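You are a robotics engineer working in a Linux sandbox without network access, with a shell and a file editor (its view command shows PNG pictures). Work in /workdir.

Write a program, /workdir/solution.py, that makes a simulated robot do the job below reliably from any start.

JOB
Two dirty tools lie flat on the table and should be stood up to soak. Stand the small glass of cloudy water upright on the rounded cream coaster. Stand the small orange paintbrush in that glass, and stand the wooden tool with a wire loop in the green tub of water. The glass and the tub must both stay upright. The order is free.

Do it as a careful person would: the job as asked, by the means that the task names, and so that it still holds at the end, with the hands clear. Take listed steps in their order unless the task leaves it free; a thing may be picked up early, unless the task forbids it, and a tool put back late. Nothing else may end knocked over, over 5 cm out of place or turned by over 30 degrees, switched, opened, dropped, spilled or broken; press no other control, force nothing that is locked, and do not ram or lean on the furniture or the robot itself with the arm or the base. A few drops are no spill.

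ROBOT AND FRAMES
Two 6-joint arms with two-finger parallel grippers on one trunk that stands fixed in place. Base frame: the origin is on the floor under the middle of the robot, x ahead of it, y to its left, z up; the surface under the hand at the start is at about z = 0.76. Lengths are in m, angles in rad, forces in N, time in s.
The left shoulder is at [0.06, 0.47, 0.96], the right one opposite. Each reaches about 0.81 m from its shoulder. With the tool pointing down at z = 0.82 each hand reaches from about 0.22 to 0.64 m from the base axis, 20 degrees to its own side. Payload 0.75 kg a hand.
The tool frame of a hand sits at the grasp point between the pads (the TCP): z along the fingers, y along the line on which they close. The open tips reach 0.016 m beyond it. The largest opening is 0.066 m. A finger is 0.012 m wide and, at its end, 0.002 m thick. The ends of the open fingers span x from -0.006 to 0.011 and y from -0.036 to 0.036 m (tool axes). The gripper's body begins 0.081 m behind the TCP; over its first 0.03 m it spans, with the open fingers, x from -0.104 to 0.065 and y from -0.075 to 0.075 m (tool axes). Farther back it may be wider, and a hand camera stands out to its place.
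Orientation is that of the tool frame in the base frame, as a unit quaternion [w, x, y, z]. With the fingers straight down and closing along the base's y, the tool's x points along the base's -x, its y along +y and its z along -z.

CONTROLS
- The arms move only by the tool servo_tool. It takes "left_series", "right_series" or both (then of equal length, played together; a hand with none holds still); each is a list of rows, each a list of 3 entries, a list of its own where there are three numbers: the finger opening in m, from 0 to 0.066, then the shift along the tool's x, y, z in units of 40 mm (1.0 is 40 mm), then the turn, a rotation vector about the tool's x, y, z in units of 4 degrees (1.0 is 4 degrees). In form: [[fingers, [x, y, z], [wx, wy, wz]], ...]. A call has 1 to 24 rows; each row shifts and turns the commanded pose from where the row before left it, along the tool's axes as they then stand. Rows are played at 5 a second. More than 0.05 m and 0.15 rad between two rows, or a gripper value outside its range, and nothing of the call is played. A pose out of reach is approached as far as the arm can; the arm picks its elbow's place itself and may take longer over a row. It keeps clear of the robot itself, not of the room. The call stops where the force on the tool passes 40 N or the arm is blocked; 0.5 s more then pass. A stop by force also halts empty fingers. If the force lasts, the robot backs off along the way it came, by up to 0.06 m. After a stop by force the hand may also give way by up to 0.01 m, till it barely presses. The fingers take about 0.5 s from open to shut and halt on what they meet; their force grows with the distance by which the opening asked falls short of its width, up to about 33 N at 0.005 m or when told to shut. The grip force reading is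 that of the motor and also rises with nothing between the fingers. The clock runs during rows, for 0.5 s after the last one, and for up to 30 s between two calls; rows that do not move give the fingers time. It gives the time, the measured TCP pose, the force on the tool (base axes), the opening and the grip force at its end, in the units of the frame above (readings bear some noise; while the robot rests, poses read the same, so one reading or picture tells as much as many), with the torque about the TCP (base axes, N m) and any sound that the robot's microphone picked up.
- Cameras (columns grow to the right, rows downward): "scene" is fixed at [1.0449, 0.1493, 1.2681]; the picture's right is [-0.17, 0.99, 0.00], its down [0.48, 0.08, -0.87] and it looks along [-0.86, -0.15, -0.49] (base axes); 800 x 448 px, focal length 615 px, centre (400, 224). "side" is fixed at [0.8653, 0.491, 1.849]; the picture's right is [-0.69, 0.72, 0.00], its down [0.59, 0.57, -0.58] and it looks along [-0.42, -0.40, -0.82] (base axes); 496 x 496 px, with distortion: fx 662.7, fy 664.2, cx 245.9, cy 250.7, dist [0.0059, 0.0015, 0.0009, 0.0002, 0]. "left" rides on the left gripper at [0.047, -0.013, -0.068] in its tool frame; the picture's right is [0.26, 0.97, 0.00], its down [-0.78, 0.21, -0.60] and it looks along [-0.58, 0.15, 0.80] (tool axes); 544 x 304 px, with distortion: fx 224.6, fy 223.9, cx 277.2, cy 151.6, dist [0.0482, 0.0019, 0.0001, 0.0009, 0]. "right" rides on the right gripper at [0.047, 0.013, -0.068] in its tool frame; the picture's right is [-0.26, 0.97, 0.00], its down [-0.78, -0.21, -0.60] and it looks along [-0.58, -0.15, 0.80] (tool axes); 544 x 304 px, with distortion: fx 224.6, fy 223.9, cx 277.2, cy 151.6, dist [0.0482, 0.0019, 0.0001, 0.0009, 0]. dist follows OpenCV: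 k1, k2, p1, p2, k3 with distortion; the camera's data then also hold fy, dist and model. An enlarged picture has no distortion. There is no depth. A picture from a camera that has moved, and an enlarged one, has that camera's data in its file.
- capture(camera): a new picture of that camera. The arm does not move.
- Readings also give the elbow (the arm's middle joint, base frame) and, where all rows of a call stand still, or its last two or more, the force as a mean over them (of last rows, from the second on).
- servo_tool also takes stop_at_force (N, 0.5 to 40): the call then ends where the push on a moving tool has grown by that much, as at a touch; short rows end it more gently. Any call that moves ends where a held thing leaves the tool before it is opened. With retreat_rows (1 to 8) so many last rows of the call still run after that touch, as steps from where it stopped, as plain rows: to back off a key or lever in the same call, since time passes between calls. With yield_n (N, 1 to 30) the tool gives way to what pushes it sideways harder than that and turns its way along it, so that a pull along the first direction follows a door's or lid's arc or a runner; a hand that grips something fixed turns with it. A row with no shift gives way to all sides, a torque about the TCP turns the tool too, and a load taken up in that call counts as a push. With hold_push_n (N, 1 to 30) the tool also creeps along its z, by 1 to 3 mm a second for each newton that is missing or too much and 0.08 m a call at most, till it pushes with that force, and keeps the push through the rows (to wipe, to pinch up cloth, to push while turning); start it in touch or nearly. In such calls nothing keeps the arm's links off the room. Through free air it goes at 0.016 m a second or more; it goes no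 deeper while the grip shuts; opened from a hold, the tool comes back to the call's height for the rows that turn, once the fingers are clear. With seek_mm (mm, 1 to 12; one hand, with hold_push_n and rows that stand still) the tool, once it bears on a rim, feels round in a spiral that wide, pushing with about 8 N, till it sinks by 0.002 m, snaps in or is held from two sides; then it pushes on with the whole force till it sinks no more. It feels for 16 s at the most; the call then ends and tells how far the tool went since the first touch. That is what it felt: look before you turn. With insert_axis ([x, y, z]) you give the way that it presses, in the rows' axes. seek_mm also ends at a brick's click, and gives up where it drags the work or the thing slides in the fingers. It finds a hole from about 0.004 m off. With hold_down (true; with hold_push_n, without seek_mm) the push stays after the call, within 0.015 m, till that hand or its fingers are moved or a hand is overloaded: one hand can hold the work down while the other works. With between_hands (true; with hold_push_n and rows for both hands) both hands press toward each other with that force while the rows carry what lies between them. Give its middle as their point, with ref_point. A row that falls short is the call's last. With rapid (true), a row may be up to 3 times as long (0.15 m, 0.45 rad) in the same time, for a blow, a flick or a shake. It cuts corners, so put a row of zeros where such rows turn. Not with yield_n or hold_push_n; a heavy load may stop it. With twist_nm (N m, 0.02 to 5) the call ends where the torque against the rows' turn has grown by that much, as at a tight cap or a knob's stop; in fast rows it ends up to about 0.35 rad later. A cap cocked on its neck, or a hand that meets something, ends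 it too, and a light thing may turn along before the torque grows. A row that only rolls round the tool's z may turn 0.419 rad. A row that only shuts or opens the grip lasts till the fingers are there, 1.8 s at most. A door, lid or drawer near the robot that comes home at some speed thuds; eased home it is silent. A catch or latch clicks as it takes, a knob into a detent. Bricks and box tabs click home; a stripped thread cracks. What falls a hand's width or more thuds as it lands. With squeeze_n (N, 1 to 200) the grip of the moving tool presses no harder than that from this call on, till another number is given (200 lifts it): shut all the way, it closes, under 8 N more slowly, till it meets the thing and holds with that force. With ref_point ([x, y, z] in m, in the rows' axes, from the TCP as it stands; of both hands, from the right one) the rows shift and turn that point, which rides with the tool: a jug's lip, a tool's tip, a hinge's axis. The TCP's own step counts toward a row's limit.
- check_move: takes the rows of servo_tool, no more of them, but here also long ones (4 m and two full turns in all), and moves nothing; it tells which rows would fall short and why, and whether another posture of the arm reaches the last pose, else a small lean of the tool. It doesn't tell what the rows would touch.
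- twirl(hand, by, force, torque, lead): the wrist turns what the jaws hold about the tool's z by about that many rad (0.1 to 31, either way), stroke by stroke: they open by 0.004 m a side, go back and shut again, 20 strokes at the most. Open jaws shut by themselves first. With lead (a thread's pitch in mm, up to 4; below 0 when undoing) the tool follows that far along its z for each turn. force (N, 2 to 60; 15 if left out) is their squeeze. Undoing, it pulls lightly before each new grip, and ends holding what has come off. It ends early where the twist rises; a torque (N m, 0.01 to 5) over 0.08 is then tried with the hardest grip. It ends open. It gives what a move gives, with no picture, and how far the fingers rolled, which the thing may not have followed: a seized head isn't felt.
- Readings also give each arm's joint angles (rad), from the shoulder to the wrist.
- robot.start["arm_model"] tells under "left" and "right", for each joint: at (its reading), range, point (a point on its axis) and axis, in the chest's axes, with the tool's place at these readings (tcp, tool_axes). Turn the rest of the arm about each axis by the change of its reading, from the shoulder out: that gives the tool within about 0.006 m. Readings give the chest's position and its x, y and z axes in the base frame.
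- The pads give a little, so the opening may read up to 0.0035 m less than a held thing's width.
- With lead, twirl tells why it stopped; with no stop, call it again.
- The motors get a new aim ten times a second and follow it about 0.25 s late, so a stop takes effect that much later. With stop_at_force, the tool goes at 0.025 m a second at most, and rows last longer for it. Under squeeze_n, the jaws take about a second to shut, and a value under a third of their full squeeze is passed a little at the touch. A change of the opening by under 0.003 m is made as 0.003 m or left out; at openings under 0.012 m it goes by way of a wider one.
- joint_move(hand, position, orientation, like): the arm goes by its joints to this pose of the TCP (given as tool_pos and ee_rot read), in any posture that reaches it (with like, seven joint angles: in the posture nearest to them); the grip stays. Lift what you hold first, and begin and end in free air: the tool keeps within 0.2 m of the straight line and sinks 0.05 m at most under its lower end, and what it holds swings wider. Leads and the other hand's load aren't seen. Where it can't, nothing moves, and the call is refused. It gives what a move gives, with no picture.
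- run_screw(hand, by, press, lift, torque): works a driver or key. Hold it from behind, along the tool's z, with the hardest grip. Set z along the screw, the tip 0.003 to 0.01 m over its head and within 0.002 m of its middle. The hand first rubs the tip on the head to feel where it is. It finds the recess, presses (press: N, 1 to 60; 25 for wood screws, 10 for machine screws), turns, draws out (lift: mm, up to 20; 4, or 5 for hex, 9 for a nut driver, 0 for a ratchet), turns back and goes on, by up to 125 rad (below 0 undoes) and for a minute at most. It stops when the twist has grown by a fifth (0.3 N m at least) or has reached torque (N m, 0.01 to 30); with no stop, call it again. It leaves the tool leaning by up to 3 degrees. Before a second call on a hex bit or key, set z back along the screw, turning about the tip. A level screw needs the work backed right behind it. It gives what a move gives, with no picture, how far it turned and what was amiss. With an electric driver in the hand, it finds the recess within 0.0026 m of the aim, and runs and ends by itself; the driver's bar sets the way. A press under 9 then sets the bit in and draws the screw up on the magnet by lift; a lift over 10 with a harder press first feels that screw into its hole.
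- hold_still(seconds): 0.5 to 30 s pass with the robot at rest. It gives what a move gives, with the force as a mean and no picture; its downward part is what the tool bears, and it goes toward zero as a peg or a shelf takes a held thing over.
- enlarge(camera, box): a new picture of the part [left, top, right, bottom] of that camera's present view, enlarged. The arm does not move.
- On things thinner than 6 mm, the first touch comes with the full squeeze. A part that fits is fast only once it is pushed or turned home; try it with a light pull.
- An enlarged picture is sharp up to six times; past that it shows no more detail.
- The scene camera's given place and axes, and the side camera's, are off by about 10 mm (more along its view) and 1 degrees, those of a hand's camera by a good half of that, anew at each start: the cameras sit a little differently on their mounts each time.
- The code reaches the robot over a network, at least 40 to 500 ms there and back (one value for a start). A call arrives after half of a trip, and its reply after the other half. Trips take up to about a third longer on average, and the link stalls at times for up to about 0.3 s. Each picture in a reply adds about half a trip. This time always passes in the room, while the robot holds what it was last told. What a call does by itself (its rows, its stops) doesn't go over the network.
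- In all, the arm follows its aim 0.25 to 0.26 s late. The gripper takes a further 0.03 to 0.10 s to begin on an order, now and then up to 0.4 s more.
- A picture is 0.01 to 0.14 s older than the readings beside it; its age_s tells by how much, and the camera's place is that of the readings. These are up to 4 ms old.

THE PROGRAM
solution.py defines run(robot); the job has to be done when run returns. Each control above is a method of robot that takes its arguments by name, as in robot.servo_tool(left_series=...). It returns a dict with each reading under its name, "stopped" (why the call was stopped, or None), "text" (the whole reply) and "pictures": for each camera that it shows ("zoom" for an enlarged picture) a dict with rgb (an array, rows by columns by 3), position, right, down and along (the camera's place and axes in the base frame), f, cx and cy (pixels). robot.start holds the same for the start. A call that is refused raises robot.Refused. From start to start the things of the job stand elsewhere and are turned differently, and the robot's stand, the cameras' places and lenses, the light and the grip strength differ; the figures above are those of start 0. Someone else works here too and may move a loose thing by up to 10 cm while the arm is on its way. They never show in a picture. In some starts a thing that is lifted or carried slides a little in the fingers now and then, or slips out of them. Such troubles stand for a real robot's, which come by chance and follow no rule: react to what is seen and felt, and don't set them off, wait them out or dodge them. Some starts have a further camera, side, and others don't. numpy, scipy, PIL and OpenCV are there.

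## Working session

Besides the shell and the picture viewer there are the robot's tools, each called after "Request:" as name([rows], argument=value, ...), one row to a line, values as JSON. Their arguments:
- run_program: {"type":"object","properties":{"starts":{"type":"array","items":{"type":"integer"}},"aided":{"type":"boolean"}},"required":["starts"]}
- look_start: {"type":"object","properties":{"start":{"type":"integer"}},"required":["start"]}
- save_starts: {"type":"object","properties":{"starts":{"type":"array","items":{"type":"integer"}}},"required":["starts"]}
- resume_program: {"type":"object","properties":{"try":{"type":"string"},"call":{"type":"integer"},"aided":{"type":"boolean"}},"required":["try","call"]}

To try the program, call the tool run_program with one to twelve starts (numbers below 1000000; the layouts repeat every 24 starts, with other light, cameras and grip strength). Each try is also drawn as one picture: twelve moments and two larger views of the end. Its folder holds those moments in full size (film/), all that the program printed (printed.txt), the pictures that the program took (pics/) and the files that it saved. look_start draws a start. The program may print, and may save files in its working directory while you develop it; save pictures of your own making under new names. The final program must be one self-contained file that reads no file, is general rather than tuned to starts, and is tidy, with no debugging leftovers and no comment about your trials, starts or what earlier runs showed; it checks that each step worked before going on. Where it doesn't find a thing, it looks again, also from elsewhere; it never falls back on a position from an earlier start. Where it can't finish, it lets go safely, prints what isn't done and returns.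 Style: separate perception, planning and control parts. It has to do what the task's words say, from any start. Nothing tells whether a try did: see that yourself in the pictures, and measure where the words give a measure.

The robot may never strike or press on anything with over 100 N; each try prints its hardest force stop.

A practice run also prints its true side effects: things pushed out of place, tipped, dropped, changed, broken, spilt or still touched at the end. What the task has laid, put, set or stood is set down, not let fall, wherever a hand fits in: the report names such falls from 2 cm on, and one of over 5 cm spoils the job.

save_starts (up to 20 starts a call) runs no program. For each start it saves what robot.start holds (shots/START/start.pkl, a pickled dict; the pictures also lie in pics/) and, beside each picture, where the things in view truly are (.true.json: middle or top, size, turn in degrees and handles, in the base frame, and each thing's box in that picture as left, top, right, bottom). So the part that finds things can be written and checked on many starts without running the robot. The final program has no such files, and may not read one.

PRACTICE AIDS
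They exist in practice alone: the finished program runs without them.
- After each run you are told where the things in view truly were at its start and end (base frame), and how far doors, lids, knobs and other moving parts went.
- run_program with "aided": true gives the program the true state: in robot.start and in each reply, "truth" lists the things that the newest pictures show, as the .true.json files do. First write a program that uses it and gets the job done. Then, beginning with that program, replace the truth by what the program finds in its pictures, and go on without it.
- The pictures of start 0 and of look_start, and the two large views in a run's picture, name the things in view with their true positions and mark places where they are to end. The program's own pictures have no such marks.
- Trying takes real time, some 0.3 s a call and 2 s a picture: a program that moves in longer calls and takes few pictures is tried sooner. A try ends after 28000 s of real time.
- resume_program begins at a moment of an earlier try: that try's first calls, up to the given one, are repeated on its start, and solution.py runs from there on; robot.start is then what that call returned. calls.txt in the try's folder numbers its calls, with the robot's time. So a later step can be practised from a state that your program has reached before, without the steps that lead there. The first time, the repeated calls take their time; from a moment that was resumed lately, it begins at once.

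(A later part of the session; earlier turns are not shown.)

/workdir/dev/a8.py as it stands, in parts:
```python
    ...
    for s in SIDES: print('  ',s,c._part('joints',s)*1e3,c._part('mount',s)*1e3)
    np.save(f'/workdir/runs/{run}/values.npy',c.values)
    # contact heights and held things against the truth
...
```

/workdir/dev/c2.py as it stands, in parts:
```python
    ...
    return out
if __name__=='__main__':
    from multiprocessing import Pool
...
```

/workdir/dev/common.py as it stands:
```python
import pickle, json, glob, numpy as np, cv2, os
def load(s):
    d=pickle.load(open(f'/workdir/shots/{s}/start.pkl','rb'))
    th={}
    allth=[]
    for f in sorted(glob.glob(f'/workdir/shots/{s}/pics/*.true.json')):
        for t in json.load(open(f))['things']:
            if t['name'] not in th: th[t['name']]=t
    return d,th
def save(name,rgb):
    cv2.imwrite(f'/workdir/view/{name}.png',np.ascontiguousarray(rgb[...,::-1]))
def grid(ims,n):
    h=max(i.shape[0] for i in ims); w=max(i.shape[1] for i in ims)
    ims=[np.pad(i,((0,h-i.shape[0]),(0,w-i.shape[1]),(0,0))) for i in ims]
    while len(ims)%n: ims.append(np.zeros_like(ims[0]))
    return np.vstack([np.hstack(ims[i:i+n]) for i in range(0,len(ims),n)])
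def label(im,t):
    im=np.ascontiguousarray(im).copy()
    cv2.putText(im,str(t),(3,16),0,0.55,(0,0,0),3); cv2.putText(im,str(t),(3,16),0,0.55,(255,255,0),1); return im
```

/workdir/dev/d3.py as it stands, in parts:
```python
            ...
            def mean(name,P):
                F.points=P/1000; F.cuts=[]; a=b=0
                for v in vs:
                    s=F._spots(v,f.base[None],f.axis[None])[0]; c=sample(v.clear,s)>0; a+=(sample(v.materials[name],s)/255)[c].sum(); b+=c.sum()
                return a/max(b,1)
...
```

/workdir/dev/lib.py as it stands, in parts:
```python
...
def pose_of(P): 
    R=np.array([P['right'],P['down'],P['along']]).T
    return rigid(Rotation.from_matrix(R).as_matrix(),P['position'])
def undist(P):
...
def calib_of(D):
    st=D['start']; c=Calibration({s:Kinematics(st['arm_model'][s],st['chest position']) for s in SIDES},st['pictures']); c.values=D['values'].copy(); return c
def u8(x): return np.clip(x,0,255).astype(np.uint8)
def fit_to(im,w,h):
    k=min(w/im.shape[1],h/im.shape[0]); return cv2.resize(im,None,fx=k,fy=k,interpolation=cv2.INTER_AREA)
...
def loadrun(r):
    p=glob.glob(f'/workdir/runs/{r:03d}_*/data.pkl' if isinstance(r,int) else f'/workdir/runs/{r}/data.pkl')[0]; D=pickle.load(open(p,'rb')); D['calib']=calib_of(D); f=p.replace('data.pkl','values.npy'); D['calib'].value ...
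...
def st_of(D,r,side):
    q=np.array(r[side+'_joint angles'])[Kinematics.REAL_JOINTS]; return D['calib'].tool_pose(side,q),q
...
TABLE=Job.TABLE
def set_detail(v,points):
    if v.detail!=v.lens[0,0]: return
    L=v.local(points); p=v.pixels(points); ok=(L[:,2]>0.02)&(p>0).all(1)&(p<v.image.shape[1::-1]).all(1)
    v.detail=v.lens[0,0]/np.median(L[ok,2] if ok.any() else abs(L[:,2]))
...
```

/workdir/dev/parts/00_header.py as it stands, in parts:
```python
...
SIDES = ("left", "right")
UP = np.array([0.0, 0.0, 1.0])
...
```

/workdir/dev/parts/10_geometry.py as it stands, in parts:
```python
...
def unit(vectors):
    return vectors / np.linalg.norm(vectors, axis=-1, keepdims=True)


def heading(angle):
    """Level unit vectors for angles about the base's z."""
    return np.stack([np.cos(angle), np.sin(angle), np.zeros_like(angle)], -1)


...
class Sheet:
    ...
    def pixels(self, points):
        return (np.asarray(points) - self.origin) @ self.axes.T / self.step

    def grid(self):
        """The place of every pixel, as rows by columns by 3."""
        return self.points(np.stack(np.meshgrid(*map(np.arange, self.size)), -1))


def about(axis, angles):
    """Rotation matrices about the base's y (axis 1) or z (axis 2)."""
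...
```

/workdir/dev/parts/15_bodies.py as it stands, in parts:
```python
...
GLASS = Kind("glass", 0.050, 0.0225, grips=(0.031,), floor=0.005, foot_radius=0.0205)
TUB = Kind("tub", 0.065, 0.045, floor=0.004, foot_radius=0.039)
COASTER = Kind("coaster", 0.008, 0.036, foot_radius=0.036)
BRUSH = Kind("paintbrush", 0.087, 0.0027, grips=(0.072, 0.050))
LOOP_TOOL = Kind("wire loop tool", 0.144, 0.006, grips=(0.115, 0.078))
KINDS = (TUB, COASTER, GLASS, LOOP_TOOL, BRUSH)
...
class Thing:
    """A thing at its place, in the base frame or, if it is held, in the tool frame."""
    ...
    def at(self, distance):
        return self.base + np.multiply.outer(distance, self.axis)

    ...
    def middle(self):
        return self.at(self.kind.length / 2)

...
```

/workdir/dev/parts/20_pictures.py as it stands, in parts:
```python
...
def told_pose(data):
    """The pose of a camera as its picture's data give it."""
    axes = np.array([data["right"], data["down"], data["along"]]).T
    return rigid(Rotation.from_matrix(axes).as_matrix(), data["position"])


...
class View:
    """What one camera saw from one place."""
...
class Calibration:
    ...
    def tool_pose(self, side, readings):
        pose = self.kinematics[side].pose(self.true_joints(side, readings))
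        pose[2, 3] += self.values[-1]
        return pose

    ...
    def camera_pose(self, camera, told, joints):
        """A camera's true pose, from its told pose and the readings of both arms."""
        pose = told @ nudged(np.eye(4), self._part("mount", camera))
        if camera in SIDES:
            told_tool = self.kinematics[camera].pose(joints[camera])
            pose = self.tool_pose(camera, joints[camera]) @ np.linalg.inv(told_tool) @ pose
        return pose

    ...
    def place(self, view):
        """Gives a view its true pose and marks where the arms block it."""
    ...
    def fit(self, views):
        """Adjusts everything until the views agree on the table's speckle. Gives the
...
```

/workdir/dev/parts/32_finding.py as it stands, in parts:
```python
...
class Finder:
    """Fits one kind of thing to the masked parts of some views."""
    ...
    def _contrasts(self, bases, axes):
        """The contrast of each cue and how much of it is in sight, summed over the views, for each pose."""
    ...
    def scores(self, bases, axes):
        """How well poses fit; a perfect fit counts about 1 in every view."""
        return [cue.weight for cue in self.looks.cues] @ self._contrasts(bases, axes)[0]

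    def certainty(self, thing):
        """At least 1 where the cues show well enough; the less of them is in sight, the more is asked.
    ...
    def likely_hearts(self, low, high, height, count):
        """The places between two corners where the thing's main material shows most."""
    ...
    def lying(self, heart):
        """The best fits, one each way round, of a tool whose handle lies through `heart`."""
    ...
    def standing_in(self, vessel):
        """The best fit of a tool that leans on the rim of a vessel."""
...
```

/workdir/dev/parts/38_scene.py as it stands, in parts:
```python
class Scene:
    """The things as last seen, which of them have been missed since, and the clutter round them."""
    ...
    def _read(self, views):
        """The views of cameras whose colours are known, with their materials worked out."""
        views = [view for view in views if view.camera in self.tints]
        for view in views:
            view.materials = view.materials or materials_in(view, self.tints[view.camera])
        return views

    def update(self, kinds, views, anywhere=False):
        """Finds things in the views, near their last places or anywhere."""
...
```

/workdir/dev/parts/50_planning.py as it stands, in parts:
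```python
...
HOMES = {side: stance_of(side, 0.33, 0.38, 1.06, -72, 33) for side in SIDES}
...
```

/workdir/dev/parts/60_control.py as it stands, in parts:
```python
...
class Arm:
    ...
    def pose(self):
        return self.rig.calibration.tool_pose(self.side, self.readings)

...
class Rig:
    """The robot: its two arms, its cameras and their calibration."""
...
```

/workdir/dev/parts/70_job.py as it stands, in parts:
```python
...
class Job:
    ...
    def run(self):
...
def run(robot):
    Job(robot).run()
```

```bash
cd /workdir/dev; cat > replay.py <<'E'
from lib import *
import json,sys
def ik(K,pose):
    axes=pose[:3,:3]; x,y,z=pose[:3,3]-K.hand*axes[:,2]-K.shoulder
    bend=np.arccos(np.clip((x*x+y*y+z*z-K.upper**2-K.fore**2)/(2*K.upper*K.fore),-1,1)); lift=np.arctan2(np.hypot(x,y),z)-np.arctan2(K.fore*np.sin(bend),K.upper+K.fore*np.cos(bend)); t=np.arctan2(y,x)
    r=(about(2,t)@about(1,lift+bend)).T@axes
    return np.array([K.sense*t,lift-K.crook,bend+K.crook,K.sense*np.arctan2(r[1,2],r[0,2]),np.arccos(np.clip(r[2,2],-1,1)),K.sense*np.arctan2(r[2,1],-r[2,0])])
class FakeRobot:
    def __init__(s,d): s.start=d
def replay(run):
    """batches: list of (first call, time, [looks]); a look is a list of views"""
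    d,_=load(int(run.split('start')[1])); rig=Rig(FakeRobot(d)); root=f'/workdir/runs/{run}/'
    calls=[l.split() for l in open(root+'calls.txt')]; pics=iter(sorted(glob.glob(root+'pics/*_zoom.json'),key=lambda p:int(os.path.basename(p).split('_')[0])))
    batches=[]; prev=None
    for c in calls:
        if c[-1]=='enlarge':
            if prev!='enlarge': batches.append((int(c[0]),float(c[1]),[]))
            p=next(pics); t=json.load(open(p)); t['path']=p[:-4]+'png'; g=batches[-1][2]
            if g and np.linalg.norm(np.subtract(g[-1][-1]['position'],t['position']))<0.004: g[-1].append(t)
            else: g.append([t])
        prev=c[-1]
    home={s:rig.kinematics[s].joints(HOMES[s])[0] for s in SIDES}; out=[]; last={s:np.array(d['pictures'][s]['position']) for s in SIDES}
    for n,tm,groups in batches:
        joints=dict(home); cams=[]
        for g in groups:
            told=told_pose(g[-1]); cam=[c for c in rig.lenses if c not in SIDES and np.linalg.norm(told[:3,3]-rig.lenses[c]['position'])<0.003]
            if not cam:
                o=[]
                for s in SIDES:
                    tool=told@np.linalg.inv(rig.mounts[s]); q=ik(rig.kinematics[s],tool); K=rig.kinematics[s]
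                    o.append((abs(tool[2,1])+np.maximum(np.maximum(K.limits[:,0]-q,q-K.limits[:,1]),0).sum()+10*np.linalg.norm(K.pose(q)[:3,3]-tool[:3,3])+0.3*np.linalg.norm(told[:3,3]-last[s]),s,q))
                if len(out)<15: o=[o[0 if len(out)<8 else 1]]
                _,s,q=min(o,key=lambda a:a[0]); joints[s]=q; cam=[s]; last[s]=told[:3,3]
            cams.append(cam[0])
        looks=[]; order=list(rig.lenses)
        for cam,g in zip(cams,groups):
            if not looks or order.index(cam)<=order.index(looks[-1][-1][0]): looks.append([])
            looks[-1].append((cam,g,joints))
        out.append((n,tm,looks))
    return rig,out
def mkviews(rig,look,place=True,openings=None):
    vs=[]
    for cam,g,joints in look:
        tiles=[dict(t,rgb=cv2.imread(t['path'])[...,::-1]) for t in g]
        v=View(cam,tiles,1.0,joints,openings or dict(left=0.066,right=0.066)); rig.calibration.place(v)
        c=v.pose[:3,3]; ray=v.pose[:3,:3]@np.linalg.solve(v.lens,[v.image.shape[1]/2,v.image.shape[0]/2,1.]); v.detail=v.lens[0,0]/np.clip((0.78-c[2])/min(ray[2],-0.1),0.08,1.5); vs.append(v)
    return vs
def start_scene(run):
    rig,B=replay(run); f=f'/workdir/runs/{run}/cal.npy'
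    views=sum((mkviews(rig,l) for b in B[:15] for l in b[2]),[])
    for v in views: v.detail=v.lens[0,0]; set_detail(v,TABLE)
    if os.path.exists(f): rig.calibration.values=np.load(f); [rig.calibration.place(v) for v in views]
    else: print(rig.calibration.fit(views)); np.save(f,rig.calibration.values)
    return rig,B,views
if __name__=='__main__':
    rig,B,views=start_scene(sys.argv[1]); S=Scene(views)
    for k,t in S.things.items(): print(k.name,t.middle.round(3))
    for i,(n,tm,looks) in enumerate(B[15:],15): print(i,n,tm,[''.join(c[0][:2]+str(len(c[1])) for c in l) for l in looks])
E
export OMP_NUM_THREADS=1 OPENBLAS_NUM_THREADS=1; python3 replay.py 023_start241
```

```text
['scene', 'side', 'left', 'left', 'left', 'left', 'left', 'left', 'left', 'right', 'right', 'right', 'right', 'right', 'right', 'right']
tub [0.543 0.07  0.792]
coaster [0.293 0.04  0.764]
glass [ 0.445 -0.015  0.785]
wire loop tool [ 0.308 -0.05   0.766]
paintbrush [ 0.448 -0.122  0.763]
15 102 138.3 ['sc1ri1le1si1']
16 108 142.2 ['sc1ri1le1si1']
17 119 155.3 ['sc1ri1le1si1']
18 125 160.1 ['sc1ri1le2si1']
19 132 165.8 ['sc1ri1le1si1']
20 156 194.8 ['sc1ri1le1si1', 'sc1ri1le1si1', 'sc1ri1le1si1', 'sc1ri1le1si1', 'sc1ri1le1si1']
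21 178 208.8 ['sc1ri1le1si1']
22 184 213.3 ['sc1ri1le1si1']
23 201 234.5 ['sc1ri1le1si1']
24 213 258.0 ['sc1ri1le1si1', 'sc1ri1le1si1', 'sc1ri1le1si1', 'sc1ri1le1si1', 'sc1ri1le1si1']
25 236 283.1 ['sc1ri1le1si1']
26 242 287.4 ['sc1ri1le1si1']
27 263 317.4 ['sc1ri1le1si1', 'sc1ri1le1si1', 'sc1ri1le1si1', 'sc1ri1le1si1', 'sc1ri1le1si1']
28 286 338.1 ['sc1ri1le1si1']
29 292 342.4 ['sc1ri1le1si1']
30 308 357.3 ['sc1ri1le1si1']
31 314 364.2 ['sc1ri2le2si1']
32 324 373.7 ['sc1ri2le1si1']
33 335 391.2 ['sc1ri1le1si1', 'sc1ri1le1si1', 'sc1ri1le1si1', 'sc1ri1le1si1', 'sc1ri1le1si1']
34 358 405.7 ['sc1ri1le1si1']
35 364 410.0 ['sc1ri1le1si1']
36 372 420.8 ['sc1ri1le1si1', 'sc1ri1le1si1', 'sc1ri1le1si1', 'sc1ri1le1si1', 'sc1ri1le1si1']
```

```bash
cd /workdir/dev; cat > r1.py <<'E'
from replay import *
rig,B,views=start_scene('023_start241'); S=Scene(views)
S.things[GLASS]=Thing(GLASS,S.things[COASTER].base+0.008*UP,UP)
S.things[BRUSH]=Thing(BRUSH,np.array([0.29,0.0,0.85]),UP)
def show(k): t=S.things[k]; return '%s %s %s %s'%(k.name,t.middle.round(3),t.axis.round(2),k in S.lost)
ims=[]
for b in (24,27,33,34,35,36):
    looks=B[b][2]
    for k,l in zip(KINDS if len(looks)==5 else [BRUSH],looks):
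        vs=mkviews(rig,l); S.update([k],vs)
        if k is BRUSH:
            f=Finder(k,vs,[v.clear for v in vs]); t=S.things[k]; alt=f.standing_in(S.things[GLASS])
            print(b,show(k),'cert %.2f score %.2f | in glass cert %.2f score %.2f'%(f.certainty(t),f.scores(t.base[None],t.axis[None])[0],f.certainty(alt),f.scores(alt.base[None],alt.axis[None])[0]))
            if b>=33:
              for v in vs:
                im=u8(v.image).copy()
                for x,c in((t,(0,255,0)),(alt,(255,0,255))):
                    for p in v.pixels(x.at(np.linspace(0,k.length,5))): cv2.circle(im,tuple(int(a) for a in p),2,c,-1)
                ims.append(label(fit_to(im,320,230),v.camera))
save('r1',grid(ims,4))
E
export OMP_NUM_THREADS=1 OPENBLAS_NUM_THREADS=1; python3 r1.py
```

```text
24 paintbrush [0.261 0.006 0.763] [-0.39  0.92  0.  ] False cert 1.31 score 1.13 | in glass cert 0.00 score 0.14
27 paintbrush [0.261 0.006 0.763] [-0.39  0.92  0.  ] False cert 1.47 score 2.72 | in glass cert 1.46 score 0.65
33 paintbrush [0.261 0.006 0.763] [-0.39  0.92  0.  ] False cert 1.45 score 2.68 | in glass cert 1.46 score 0.64
34 paintbrush [0.262 0.005 0.763] [-0.38  0.92  0.  ] False cert 1.72 score 3.18 | in glass cert 1.46 score 0.67
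35 paintbrush [0.262 0.005 0.763] [-0.35  0.94  0.  ] False cert 1.52 score 2.27 | in glass cert 1.88 score 0.66
36 paintbrush [0.262 0.004 0.763] [-0.35  0.94  0.  ] False cert 1.24 score 1.10 | in glass cert 0.82 score 0.69
```

View /workdir/view/r1.png

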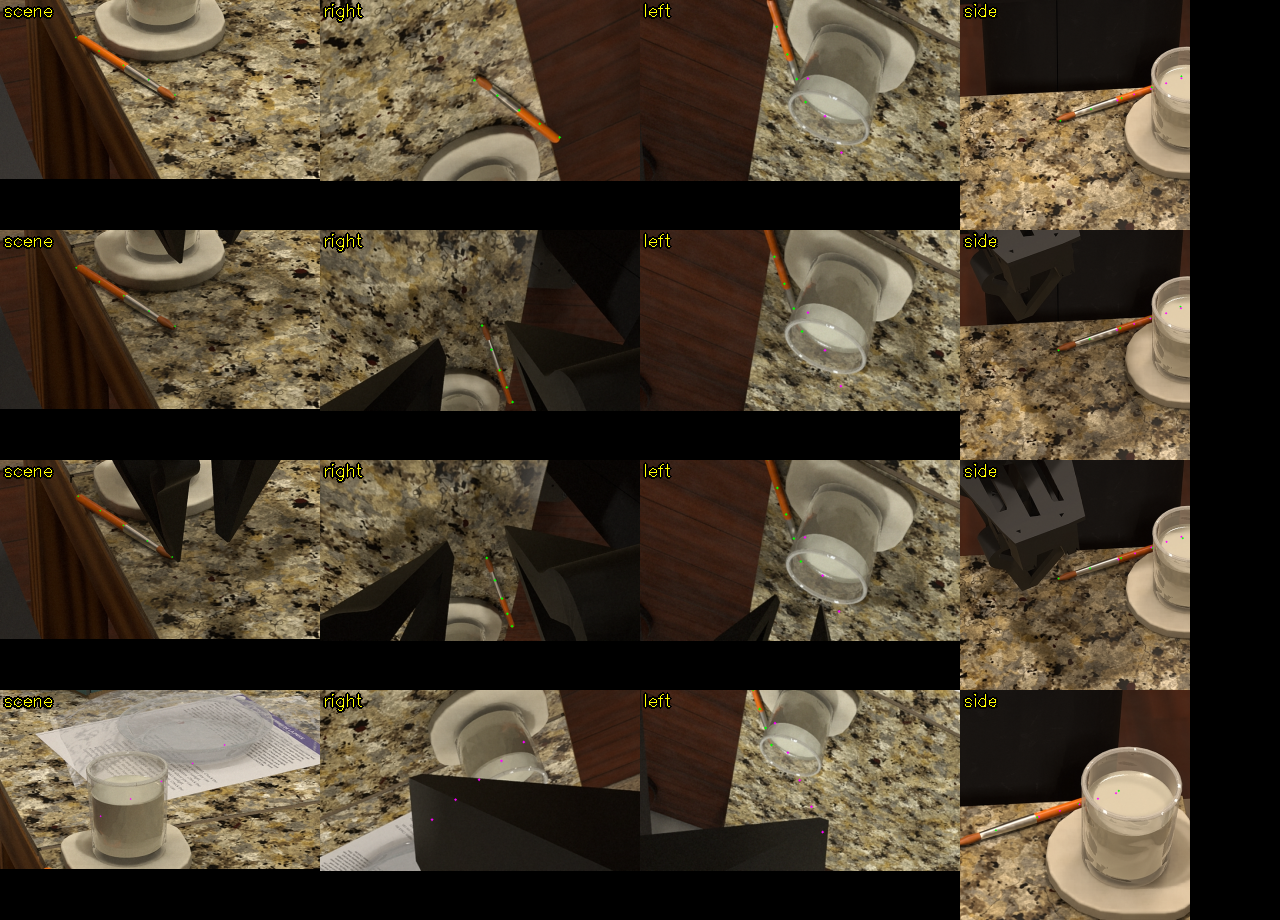

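```bash
cd /workdir/dev; cat > r2.py <<'E'
from replay import *
rig,B,views=start_scene('023_start241'); S=Scene(views)
S.things[GLASS]=Thing(GLASS,S.things[COASTER].base+0.008*UP,UP)
S.things[LOOP_TOOL]=Thing(LOOP_TOOL,S.things[TUB].base,UP)
ax=unit(np.array([-0.39,0.92,0])); last=Thing(BRUSH,np.array([0.261,0.006,0.7627])-ax*0.0435,ax); S.things[BRUSH]=last
for b in (34,35,36):
  for op in (0.066,0.029):
    vs=S._read(mkviews(rig,B[b][2][-1],openings=dict(left=0.066,right=op)))
    f=Finder(BRUSH,vs,[v.clear for v in vs]); corners=last.at(0.064)+[[-0.04],[0.04]]
    hs=f.likely_hearts(*corners,BRUSH.radius,2); print(b,op,'hearts',((hs-last.at(0.064))*1e3).round(0).tolist())
    fits=sum((f.lying(h) for h in hs),[])+[f.standing_in(S.things[GLASS])]
    for t in fits:
        per=[Finder(BRUSH,[v],[v.clear])._contrasts(t.base[None],t.axis[None]) for v in vs]
        print('   ',t.middle.round(3),t.axis.round(2),'score %.2f cert %.2f'%(f.scores(t.base[None],t.axis[None])[0],f.certainty(t)),' '.join('%.2f/%.2f'%(c[0,0],s[0,0]) for c,s in per))
E
export OMP_NUM_THREADS=1 OPENBLAS_NUM_THREADS=1; python3 r2.py
```

```text
34 0.066 hearts [[8.0, -18.0, 0.0], [-4.0, 16.0, 0.0]]
    [0.262 0.005 0.763] [-0.38  0.92  0.  ] score 3.18 cert 1.72 0.94/1.00 0.92/1.00 0.90/1.00 0.60/1.00
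    [0.246 0.043 0.763] [ 0.39 -0.92  0.  ] score 2.09 cert 1.13 0.93/1.00 0.94/1.00 0.92/1.00 0.60/1.00
    [0.262 0.005 0.763] [-0.38  0.92  0.  ] score 3.18 cert 1.72 0.94/1.00 0.91/1.00 0.89/1.00 0.60/1.00
    [0.246 0.043 0.763] [ 0.4  -0.92  0.  ] score 2.07 cert 1.11 0.91/1.00 0.94/1.00 0.93/1.00 0.60/1.00
    [0.304 0.018 0.817] [ 0.66 -0.52  0.54] score 0.68 cert 1.32 0.00/0.00 0.00/0.00 0.00/0.60 1.00/1.00
34 0.029 hearts [[8.0, -18.0, 0.0], [-4.0, 16.0, 0.0]]
    [0.262 0.004 0.763] [-0.38  0.92  0.  ] score 2.50 cert 1.63 0.92/1.00 0.00/0.00 0.88/1.00 0.60/1.00
    [0.246 0.042 0.763] [ 0.37 -0.93  0.  ] score 1.42 cert 0.99 0.94/1.00 0.00/0.00 0.95/1.00 0.60/1.00
    [0.262 0.005 0.763] [-0.38  0.92  0.  ] score 2.50 cert 1.63 0.92/1.00 0.00/0.00 0.87/1.00 0.60/1.00
    [0.249 0.043 0.763] [ 0.3  -0.95  0.  ] score 1.48 cert 1.14 0.67/1.00 0.00/0.00 0.97/1.00 0.60/1.00
    [0.304 0.018 0.817] [ 0.66 -0.52  0.54] score 0.68 cert 1.32 0.00/0.00 0.00/0.00 0.00/0.60 1.00/1.00
35 0.066 hearts [[8.0, -18.0, 0.0], [-4.0, 18.0, 0.0]]
    [0.262 0.005 0.763] [-0.35  0.94  0.  ] score 2.24 cert 1.50 0.19/0.30 1.00/1.00 0.98/1.00 0.60/1.00
    [0.246 0.043 0.763] [ 0.43 -0.9   0.  ] score 1.68 cert 1.05 0.24/0.30 0.89/1.00 0.93/1.00 0.60/1.00
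    [0.262 0.004 0.763] [-0.35  0.94  0.  ] score 2.27 cert 1.52 0.20/0.30 1.00/1.00 0.98/1.00 0.60/1.00
    [0.246 0.043 0.763] [ 0.43 -0.9   0.  ] score 1.68 cert 1.05 0.24/0.30 0.89/1.00 0.93/1.00 0.60/1.00
    [0.304 0.018 0.817] [ 0.67 -0.51  0.54] score 0.68 cert 1.75 0.00/0.00 0.00/0.00 0.00/0.10 1.00/1.00
35 0.029 hearts [[8.0, -18.0, 0.0], [-4.0, 18.0, 0.0]]
    [0.261 0.005 0.763] [-0.38  0.92  0.  ] score 2.21 cert 1.54 0.95/1.00 0.00/0.00 0.91/1.00 0.60/1.00
    [0.248 0.043 0.763] [ 0.3  -0.95  0.  ] score 1.49 cert 1.12 0.77/1.00 0.00/0.00 0.97/1.00 0.58/1.00
    [0.261 0.005 0.763] [-0.38  0.92  0.  ] score 2.21 cert 1.54 0.95/1.00 0.00/0.00 0.92/1.00 0.60/1.00
    [0.248 0.043 0.763] [ 0.31 -0.95  0.  ] score 1.49 cert 1.11 0.75/1.00 0.00/0.00 0.98/1.00 0.60/1.00
    [0.304 0.018 0.817] [ 0.66 -0.51  0.54] score 0.68 cert 1.32 0.00/0.00 0.00/0.00 0.00/0.60 1.00/1.00
36 0.066 hearts [[10.0, -20.0, 0.0], [-6.0, 24.0, 0.0]]
    [0.262 0.004 0.763] [-0.35  0.94  0.  ] score 1.10 cert 1.24 0.00/0.00 0.00/0.00 0.60/0.60 0.59/1.00
    [0.257 0.023 0.763] [ 0.32 -0.95  0.  ] score 0.86 cert 0.80 0.00/0.00 0.00/0.00 0.60/1.00 0.60/1.00
    [0.262 0.004 0.763] [-0.34  0.94  0.  ] score 1.10 cert 1.24 0.00/0.00 0.00/0.00 0.60/0.60 0.59/1.00
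    [0.257 0.023 0.763] [ 0.31 -0.95  0.  ] score 0.85 cert 0.80 0.00/0.00 0.00/0.00 0.60/1.00 0.60/1.00
    [0.303 0.018 0.816] [ 0.67 -0.53  0.52] score 0.79 cert 0.82 0.00/1.00 0.00/0.00 0.00/0.80 1.00/1.00
36 0.029 hearts [[10.0, -20.0, 0.0], [-6.0, 24.0, 0.0]]
    [0.262 0.004 0.763] [-0.35  0.94  0.  ] score 1.10 cert 1.24 0.00/0.00 0.00/0.00 0.60/0.60 0.59/1.00
    [0.257 0.023 0.763] [ 0.32 -0.95  0.  ] score 0.86 cert 0.80 0.00/0.00 0.00/0.00 0.60/1.00 0.60/1.00
    [0.262 0.004 0.763] [-0.34  0.94  0.  ] score 1.10 cert 1.24 0.00/0.00 0.00/0.00 0.60/0.60 0.59/1.00
    [0.257 0.023 0.763] [ 0.31 -0.95  0.  ] score 0.85 cert 0.80 0.00/0.00 0.00/0.00 0.60/1.00 0.60/1.00
    [0.303 0.018 0.816] [ 0.67 -0.52  0.52] score 0.78 cert 0.71 0.00/1.00 0.00/0.50 0.00/0.80 1.00/1.00
```

```bash
cd /workdir/dev; grep -c enlarge /workdir/runs/023_start241/calls.txt; cat > r3.py <<'E'
from replay import *
rig,B,views=start_scene('023_start241'); S=Scene(views)
S.things[GLASS]=Thing(GLASS,S.things[COASTER].base+0.008*UP,UP)
S.things[BRUSH]=Thing(BRUSH,np.array([0.29,0.0,0.85]),UP)
def show(k): t=S.things[k]; return '%s %s %s %s'%(k.name,t.middle.round(3),t.axis.round(2),k in S.lost)
for b in (24,27,33,34,35,36):
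    looks=B[b][2]
    if b==33: S.things[LOOP_TOOL]=Thing(LOOP_TOOL,S.things[TUB].base,UP)
    for k,l in zip(KINDS if len(looks)==5 else [BRUSH],looks):
        vs=mkviews(rig,l,openings=dict(left=0.066,right=0.066 if len(looks)==5 else 0.029)); S.update([k],vs); print(b,show(k))
        if b>32 and k is BRUSH:
            # where were the crops aimed?
            A=np.zeros((3,3)); y=np.zeros(3)
            for v in vs:
                r=unit(v.pose[:3,:3]@np.linalg.solve(v.lens,[v.image.shape[1]/2,v.image.shape[0]/2,1.])); M=np.eye(3)-np.outer(r,r); A+=M; y+=M@v.pose[:3,3]
            print('   aimed at',np.linalg.solve(A,y).round(3))
            if len(looks)==1:
                q=vs[0].joints['right']; p=rig.calibration.tool_pose('right',q); print('   tool',p[:3,3].round(3),p[:3,2].round(2),p[:3,1].round(2),q.round(2))
E
export OMP_NUM_THREADS=1 OPENBLAS_NUM_THREADS=1; python3 r3.py | tail -22
```

```text
232
27 coaster [0.293 0.042 0.764] [0. 0. 1.] False
27 glass [0.294 0.042 0.793] [0. 0. 1.] False
27 wire loop tool [ 0.312 -0.042  0.766] [0.97 0.23 0.  ] False
27 paintbrush [0.261 0.006 0.763] [-0.39  0.92  0.  ] False
33 tub [0.544 0.07  0.792] [0. 0. 1.] False
33 coaster [0.293 0.042 0.764] [0. 0. 1.] False
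33 glass [0.294 0.043 0.793] [0. 0. 1.] False
33 wire loop tool [0.564 0.071 0.817] [ 0.76 -0.02  0.65] False
33 paintbrush [0.261 0.006 0.763] [-0.39  0.92  0.  ] False
   aimed at [ 0.274 -0.024  0.762]
34 paintbrush [0.262 0.004 0.763] [-0.38  0.92  0.  ] False
   aimed at [ 0.275 -0.029  0.76 ]
   tool [ 0.284 -0.06   0.833] [-0.04  0.12 -0.99] [-0.95 -0.32 -0.  ] [ 1.    0.5   1.64  0.16  0.95 -0.96]
35 paintbrush [0.261 0.005 0.763] [-0.38  0.92  0.  ] False
   aimed at [ 0.275 -0.029  0.76 ]
   tool [ 0.283 -0.058  0.795] [-0.04  0.12 -0.99] [-0.95 -0.33  0.  ] [ 1.01  0.58  1.65  0.18  0.87 -0.99]
36 tub [0.544 0.07  0.792] [0. 0. 1.] False
36 coaster [0.293 0.042 0.764] [0. 0. 1.] False
36 glass [0.294 0.042 0.793] [0. 0. 1.] False
36 wire loop tool [0.566 0.071 0.819] [ 0.76 -0.02  0.65] False
36 paintbrush [0.263 0.004 0.763] [-0.35  0.94  0.  ] False
   aimed at [0.306 0.017 0.819]
```

View /workdir/runs/023_start246/film.png

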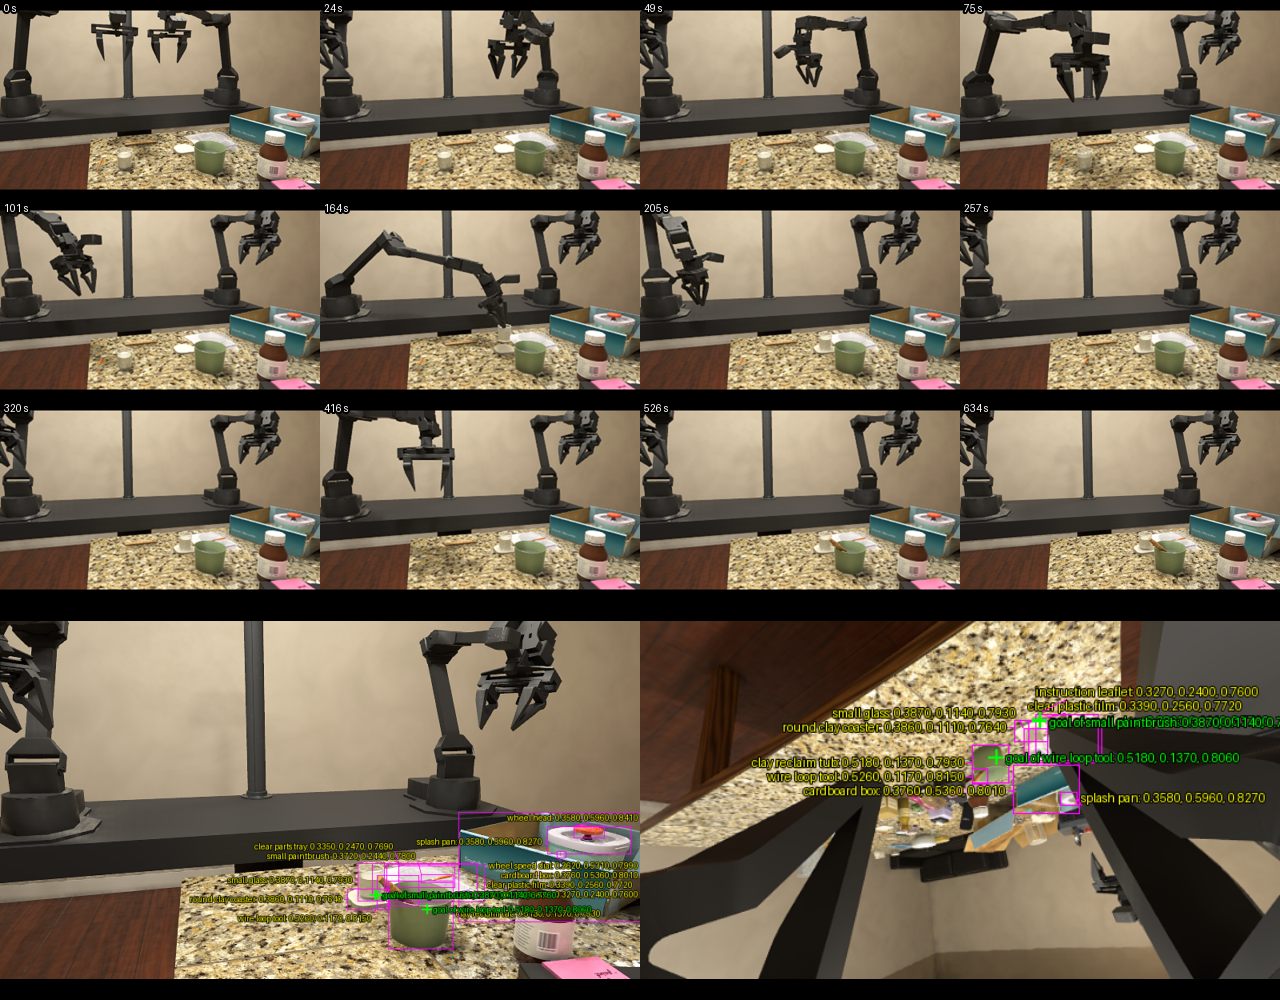

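```bash
cd /workdir/dev; cat > r4.py <<'E'
from replay import *
rig,B,views=start_scene(sys.argv[1])
for i,(n,tm,looks) in enumerate(B[15:],15):
    out=[]
    for l in looks[-2:]:
        A=np.eye(3)*1e-6; y=np.zeros(3)
        for cam,g,j in l:
            P=rig.calibration.camera_pose(cam,told_pose(g[-1]),j); r=np.mean([[(w/2-t['cx'])/t['f'],(h/2-t['cy'])/t['f'],1] for t in g for h,w in [cv2.imread(t['path']).shape[:2]]],0)
            r=unit(P[:3,:3]@r); M=np.eye(3)-np.outer(r,r); A+=M; y+=M@P[:3,3]
        if len(l)>2: out.append(str(np.linalg.solve(A,y).round(3)))
    for s in SIDES:
        q=looks[0][0][2][s]; p=rig.calibration.tool_pose(s,q)
        if np.linalg.norm(p[:3,3]-HOMES[s][:3])>0.06:
            az=np.arctan2(-p[0,1],p[1,1]); out.append(s+fmt(np.r_[p[:3,3],az,np.arctan2(p[:3,2]@heading(az),-p[2,2])]))
    if len(looks)>1 or len(looks[0])>2: print(i,n,tm,len(looks),*out)
E
export OMP_NUM_THREADS=1 OPENBLAS_NUM_THREADS=1; python3 r4.py 023_start246 > /tmp/a.txt & python3 r4.py 023_start245 > /tmp/b.txt; wait; tail -n +7 /tmp/a.txt; echo; tail -n +7 /tmp/b.txt
```

```text
20 152 193.7 5 [ 0.304 -0.015  0.763] [ 0.421 -0.171  0.762]
21 175 210.3 1 [ 0.414 -0.168  0.76 ] right(0.38 -0.16 0.840  171  -8)
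22 181 215.2 1 [ 0.415 -0.168  0.761] right(0.39 -0.16 0.798  169  -8)
23 199 232.7 1 [ 0.416 -0.167  0.802] right(0.39 -0.16 0.817  169  -8)
24 210 250.0 6 [ 0.413 -0.17   0.812] [ 0.495 -0.034  0.784]
25 251 271.6 1 [ 0.43  -0.096  0.76 ] right(0.40 -0.08 0.833  156  -9)
26 257 276.0 1 [ 0.431 -0.097  0.761] right(0.41 -0.08 0.799  154  -8)
27 278 295.5 1 [ 0.43  -0.095  0.8  ] right(0.41 -0.09 0.816  155  -8)
28 290 318.1 6 [0.386 0.125 0.894] [ 0.494 -0.033  0.783]
43 423 451.9 1 [ 0.301 -0.018  0.765] left(0.30 -0.04 0.835   89  -8)
44 429 456.2 1 [ 0.3   -0.017  0.764] left(0.30 -0.05 0.798   89  -8)
45 445 471.5 1 [ 0.3   -0.019  0.805] left(0.30 -0.05 0.817   92  -8)
46 451 478.6 1 [0.527 0.095 0.874] left(0.53 0.09 0.958  107 -60)
47 462 490.4 2 [0.523 0.107 0.824] [ 0.483 -0.035  0.792] left(0.53 0.09 0.873  104 -55)
48 489 517.2 6 [0.386 0.125 0.893] [ 0.492 -0.033  0.782]

20 146 206.5 5 [ 0.261 -0.125  0.778] [ 0.494 -0.051  0.762]
21 168 229.8 1 [ 0.258 -0.147  0.761] right(0.26 -0.18 0.837   96   0)
22 174 235.0 1 [ 0.257 -0.143  0.761] right(0.26 -0.18 0.797   95   0)
23 189 251.4 1 [ 0.26  -0.145  0.798] right(0.26 -0.18 0.815   96  -0)
24 196 263.7 1 [0.457 0.114 0.872] right(0.47 0.12 0.951 -147 -59)
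25 206 275.5 1 [0.449 0.107 0.812] right(0.47 0.11 0.843 -148 -57)
26 216 295.5 5 [0.46  0.103 0.808] [ 0.495 -0.053  0.761]
27 240 320.9 1 [ 0.497 -0.056  0.763] right(0.48 -0.06 0.833   28  17)
28 246 326.1 1 [ 0.497 -0.057  0.762] right(0.49 -0.05 0.797   28  16)
29 259 341.2 1 [ 0.496 -0.057  0.801] right(0.50 -0.05 0.817   28  16)
30 265 349.9 1 [0.327 0.001 0.806] right(0.33 0.01 0.822   30  18)
31 281 375.9 5 [0.528 0.13  0.778] [0.324 0.002 0.763]
32 304 397.8 1 [0.328 0.005 0.764] left(0.36 0.02 0.834   30  -8)
33 310 403.0 1 [0.326 0.006 0.763] left(0.35 0.02 0.797   33  -8)
34 327 421.3 1 [0.326 0.004 0.804] left(0.35 0.02 0.818   33  -8)
35 334 432.2 1 [0.315 0.111 0.868] left(0.32 0.12 0.922   30  60)
36 342 441.0 1 [0.303 0.12  0.815] left(0.31 0.12 0.848   30  60)
37 352 459.3 5 [0.528 0.131 0.778] [0.31  0.117 0.819]
38 375 479.3 1 [0.526 0.122 0.782] left(0.53 0.12 0.842 -142  -8)
39 381 484.6 1 [0.525 0.123 0.781] left(0.53 0.13 0.798 -142  -8)
40 389 497.3 5 [0.526 0.128 0.778] [0.31  0.113 0.812]
41 412 516.4 1 [0.525 0.122 0.782] left(0.52 0.13 0.835 -142  -8)
42 418 521.4 1 [0.525 0.123 0.781] left(0.53 0.13 0.802 -142  -8)
43 436 545.2 1 [0.533 0.127 0.815] left(0.53 0.13 0.820 -142  -8)
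44 442 552.6 1 [0.556 0.165 0.825] left(0.55 0.18 0.816 -179  -7)
45 465 587.0 5 [0.545 0.172 0.777] [0.31  0.114 0.814]
46 488 606.0 1 [0.539 0.167 0.784] left(0.51 0.17 0.835 -178  -8)
47 494 611.2 1 [0.539 0.166 0.784] left(0.51 0.17 0.799 -179  -8)
48 513 631.3 1 [0.551 0.162 0.828] left(0.52 0.18 0.817  179  -8)
49 523 651.2 5 [0.471 0.161 0.96 ] [0.31  0.114 0.813]
50 545 666.9 1 [0.432 0.24  0.78 ] left(0.44 0.29 0.840 -114   0)
51 551 672.0 1 [0.431 0.239 0.778] left(0.44 0.29 0.801 -113   0)
52 559 683.5 5 [0.434 0.22  0.788] [0.31  0.113 0.814]
53 581 699.9 1 [0.432 0.24  0.78 ] left(0.43 0.29 0.837 -113  -0)
54 587 705.0 1 [0.431 0.239 0.778] left(0.44 0.29 0.803 -113   0)
55 605 724.4 1 [0.422 0.248 0.809] left(0.44 0.29 0.817 -113   0)
56 611 731.6 1 [0.455 0.127 0.869] left(0.47 0.14 0.956 -134 -54)
57 620 741.3 1 [0.446 0.121 0.82 ] left(0.46 0.13 0.865 -135 -56)
58 631 759.9 5 [0.451 0.119 0.832] [0.31  0.114 0.812]
```

```bash
cd /workdir/dev; cat > s1.py <<'E'
from lib import *
import re
for p in sorted(glob.glob('/workdir/runs/0[12]*/notes.txt')):
    txt=open(p).read()
    if 'left the tool' not in txt and 'is not in the' not in txt: continue
    try: D=loadrun(p.split('/')[-2])
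    except Exception as e: continue
    kind=None
    for l in txt.splitlines():
        if '] MOVE ' in l: w=l.split('] ')[1].split(); kind={'glass':'small glass','paint':'small paintbrush','wire':'wire loop tool'}[w[1]]; side=w[2]
        if 'LET_GO' in l and ('left the tool' in l or 'is not in the' in l or 'hand): ' in l):
            n=int(l[1:].split()[0]); ev=[e for e in D['events'] if e[0]<=n]; e=ev[-1]; r=e[3]
            pose=st_of(D,r,side)[0]; tr=[t for m,_,t in D['trace'] if t['name']==kind and m>n]; prev=[(m,t) for m,_,t in D['trace'] if t['name']==kind and m<n]
            end=np.array(tr[min(len(tr)-1,6)]['centre']); g=[x for x in ev if x[2].get(side+'_series') and x[2][side+'_series'][0][0]>0.001][-1]
            p0=st_of(D,ev[-2][3],side)[0]
            print(D['name'],kind[:11],'hand z %.0f'%(1e3*(pose[2,3]-0.76)),'moved',((pose[:3,3]-p0[:3,3])*1e3).round(0),'landed',((end-pose[:3,3])[:2]*1e3).round(0),'t since grip %.1f'%(r['time']-g[3]['time']),'w %.1f'%(r[side+'_gripper_width']*1e3),'F %.0f'%ev[-2][3][side+'_finger_force'],re.findall(r'row \d+',l),len(e[2].get(side+'_series',[])))
E
export OMP_NUM_THREADS=1 OPENBLAS_NUM_THREADS=1; python3 s1.py 2>&1 | tail -40; ls -d /workdir/runs/0[12]*/notes.txt | wc -l
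```

```text
015_start15 small paint hand z 22 moved [1. 0. 2.] landed [25. 16.] t since grip 0.0 w 0.0 F 0 [] 8
015_start15 small paint hand z 23 moved [1. 1. 2.] landed [25. 16.] t since grip 0.0 w 0.0 F 0 [] 8
015_start18 small paint hand z 48 moved [-2. -4. 30.] landed [-29.  -8.] t since grip 3.1 w 0.0 F 3 ['row 9'] 9
015_start21 wire loop t hand z 46 moved [-1.  2. 30.] landed [ 34. -20.] t since grip 2.9 w 0.0 F 21 ['row 9'] 10
015_start22 small glass hand z 72 moved [ 0. -0.  2.] landed [ 9. -3.] t since grip 4.4 w 0.0 F 0 ['row 1'] 2
015_start22 wire loop t hand z 55 moved [-0. 97. -2.] landed [-6. -4.] t since grip 9.3 w 0.0 F 22 ['row 7'] 12
016_start121 small paint hand z 106 moved [-104.    9.   50.] landed [  2. -35.] t since grip 9.5 w 0.0 F 33 ['row 19'] 19
018_start129 small paint hand z 68 moved [-15.   3.  12.] landed [41. 48.] t since grip 7.0 w 0.0 F 3 ['row 5'] 17
018_start131 wire loop t hand z 90 moved [-64. -24.  30.] landed [17. 25.] t since grip 10.1 w 0.0 F 29 ['row 17'] 20
019_start134 wire loop t hand z 24 moved [ 0.  0. -1.] landed [-1. -1.] t since grip 2.2 w 0.0 F 26 [] 8
019_start135 small paint hand z 23 moved [1. 4. 4.] landed [20. 17.] t since grip 0.0 w 0.0 F 0 [] 8
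020_start140 small paint hand z 49 moved [-5. -0. 32.] landed [-20. -33.] t since grip 3.2 w 0.0 F 32 ['row 10'] 10
020_start144 wire loop t hand z 112 moved [ 2.  8. 52.] landed [ 31. -36.] t since grip 6.6 w 0.0 F 31 ['row 5'] 14
021_start147 small paint hand z 23 moved [3. 1. 5.] landed [ 0. 35.] t since grip 0.0 w 0.0 F 0 [] 8
021_start148 small glass hand z 76 moved [-82.  57.   5.] landed [ 23. -10.] t since grip 7.3 w 0.0 F 30 ['row 13'] 21
021_start155 wire loop t hand z 102 moved [  1. -26.  45.] landed [-2. 21.] t since grip 7.1 w 0.0 F 33 ['row 9'] 19
022_start158 small paint hand z 145 moved [-17.  26.  -5.] landed [-73.  12.] t since grip 10.5 w 0.0 F 33 ['row 5'] 18
022_start158 small paint hand z 30 moved [ 1. -4. 16.] landed [ 0. -3.] t since grip 2.1 w 0.0 F 7 ['row 5'] 10
76
```

```bash
cd /workdir/dev; cat > r5.py <<'E'
from replay import *
rig,B,views=start_scene(sys.argv[1]); ims=[]
for a in sys.argv[2:]:
    b,_,k=a.partition('.'); vs=mkviews(rig,B[int(b)][2][int(k or 0)])
    ims+=[label(fit_to(u8(v.image),310,250),a+v.camera) for v in vs]+[np.zeros((9,9,3),np.uint8)]*(len(rig.lenses)-len(vs))
save('r1',grid(ims,len(rig.lenses)))
E
export OMP_NUM_THREADS=1 OPENBLAS_NUM_THREADS=1; python3 r5.py 023_start245 23 24 25 26.3
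```

```text
(no output)
```

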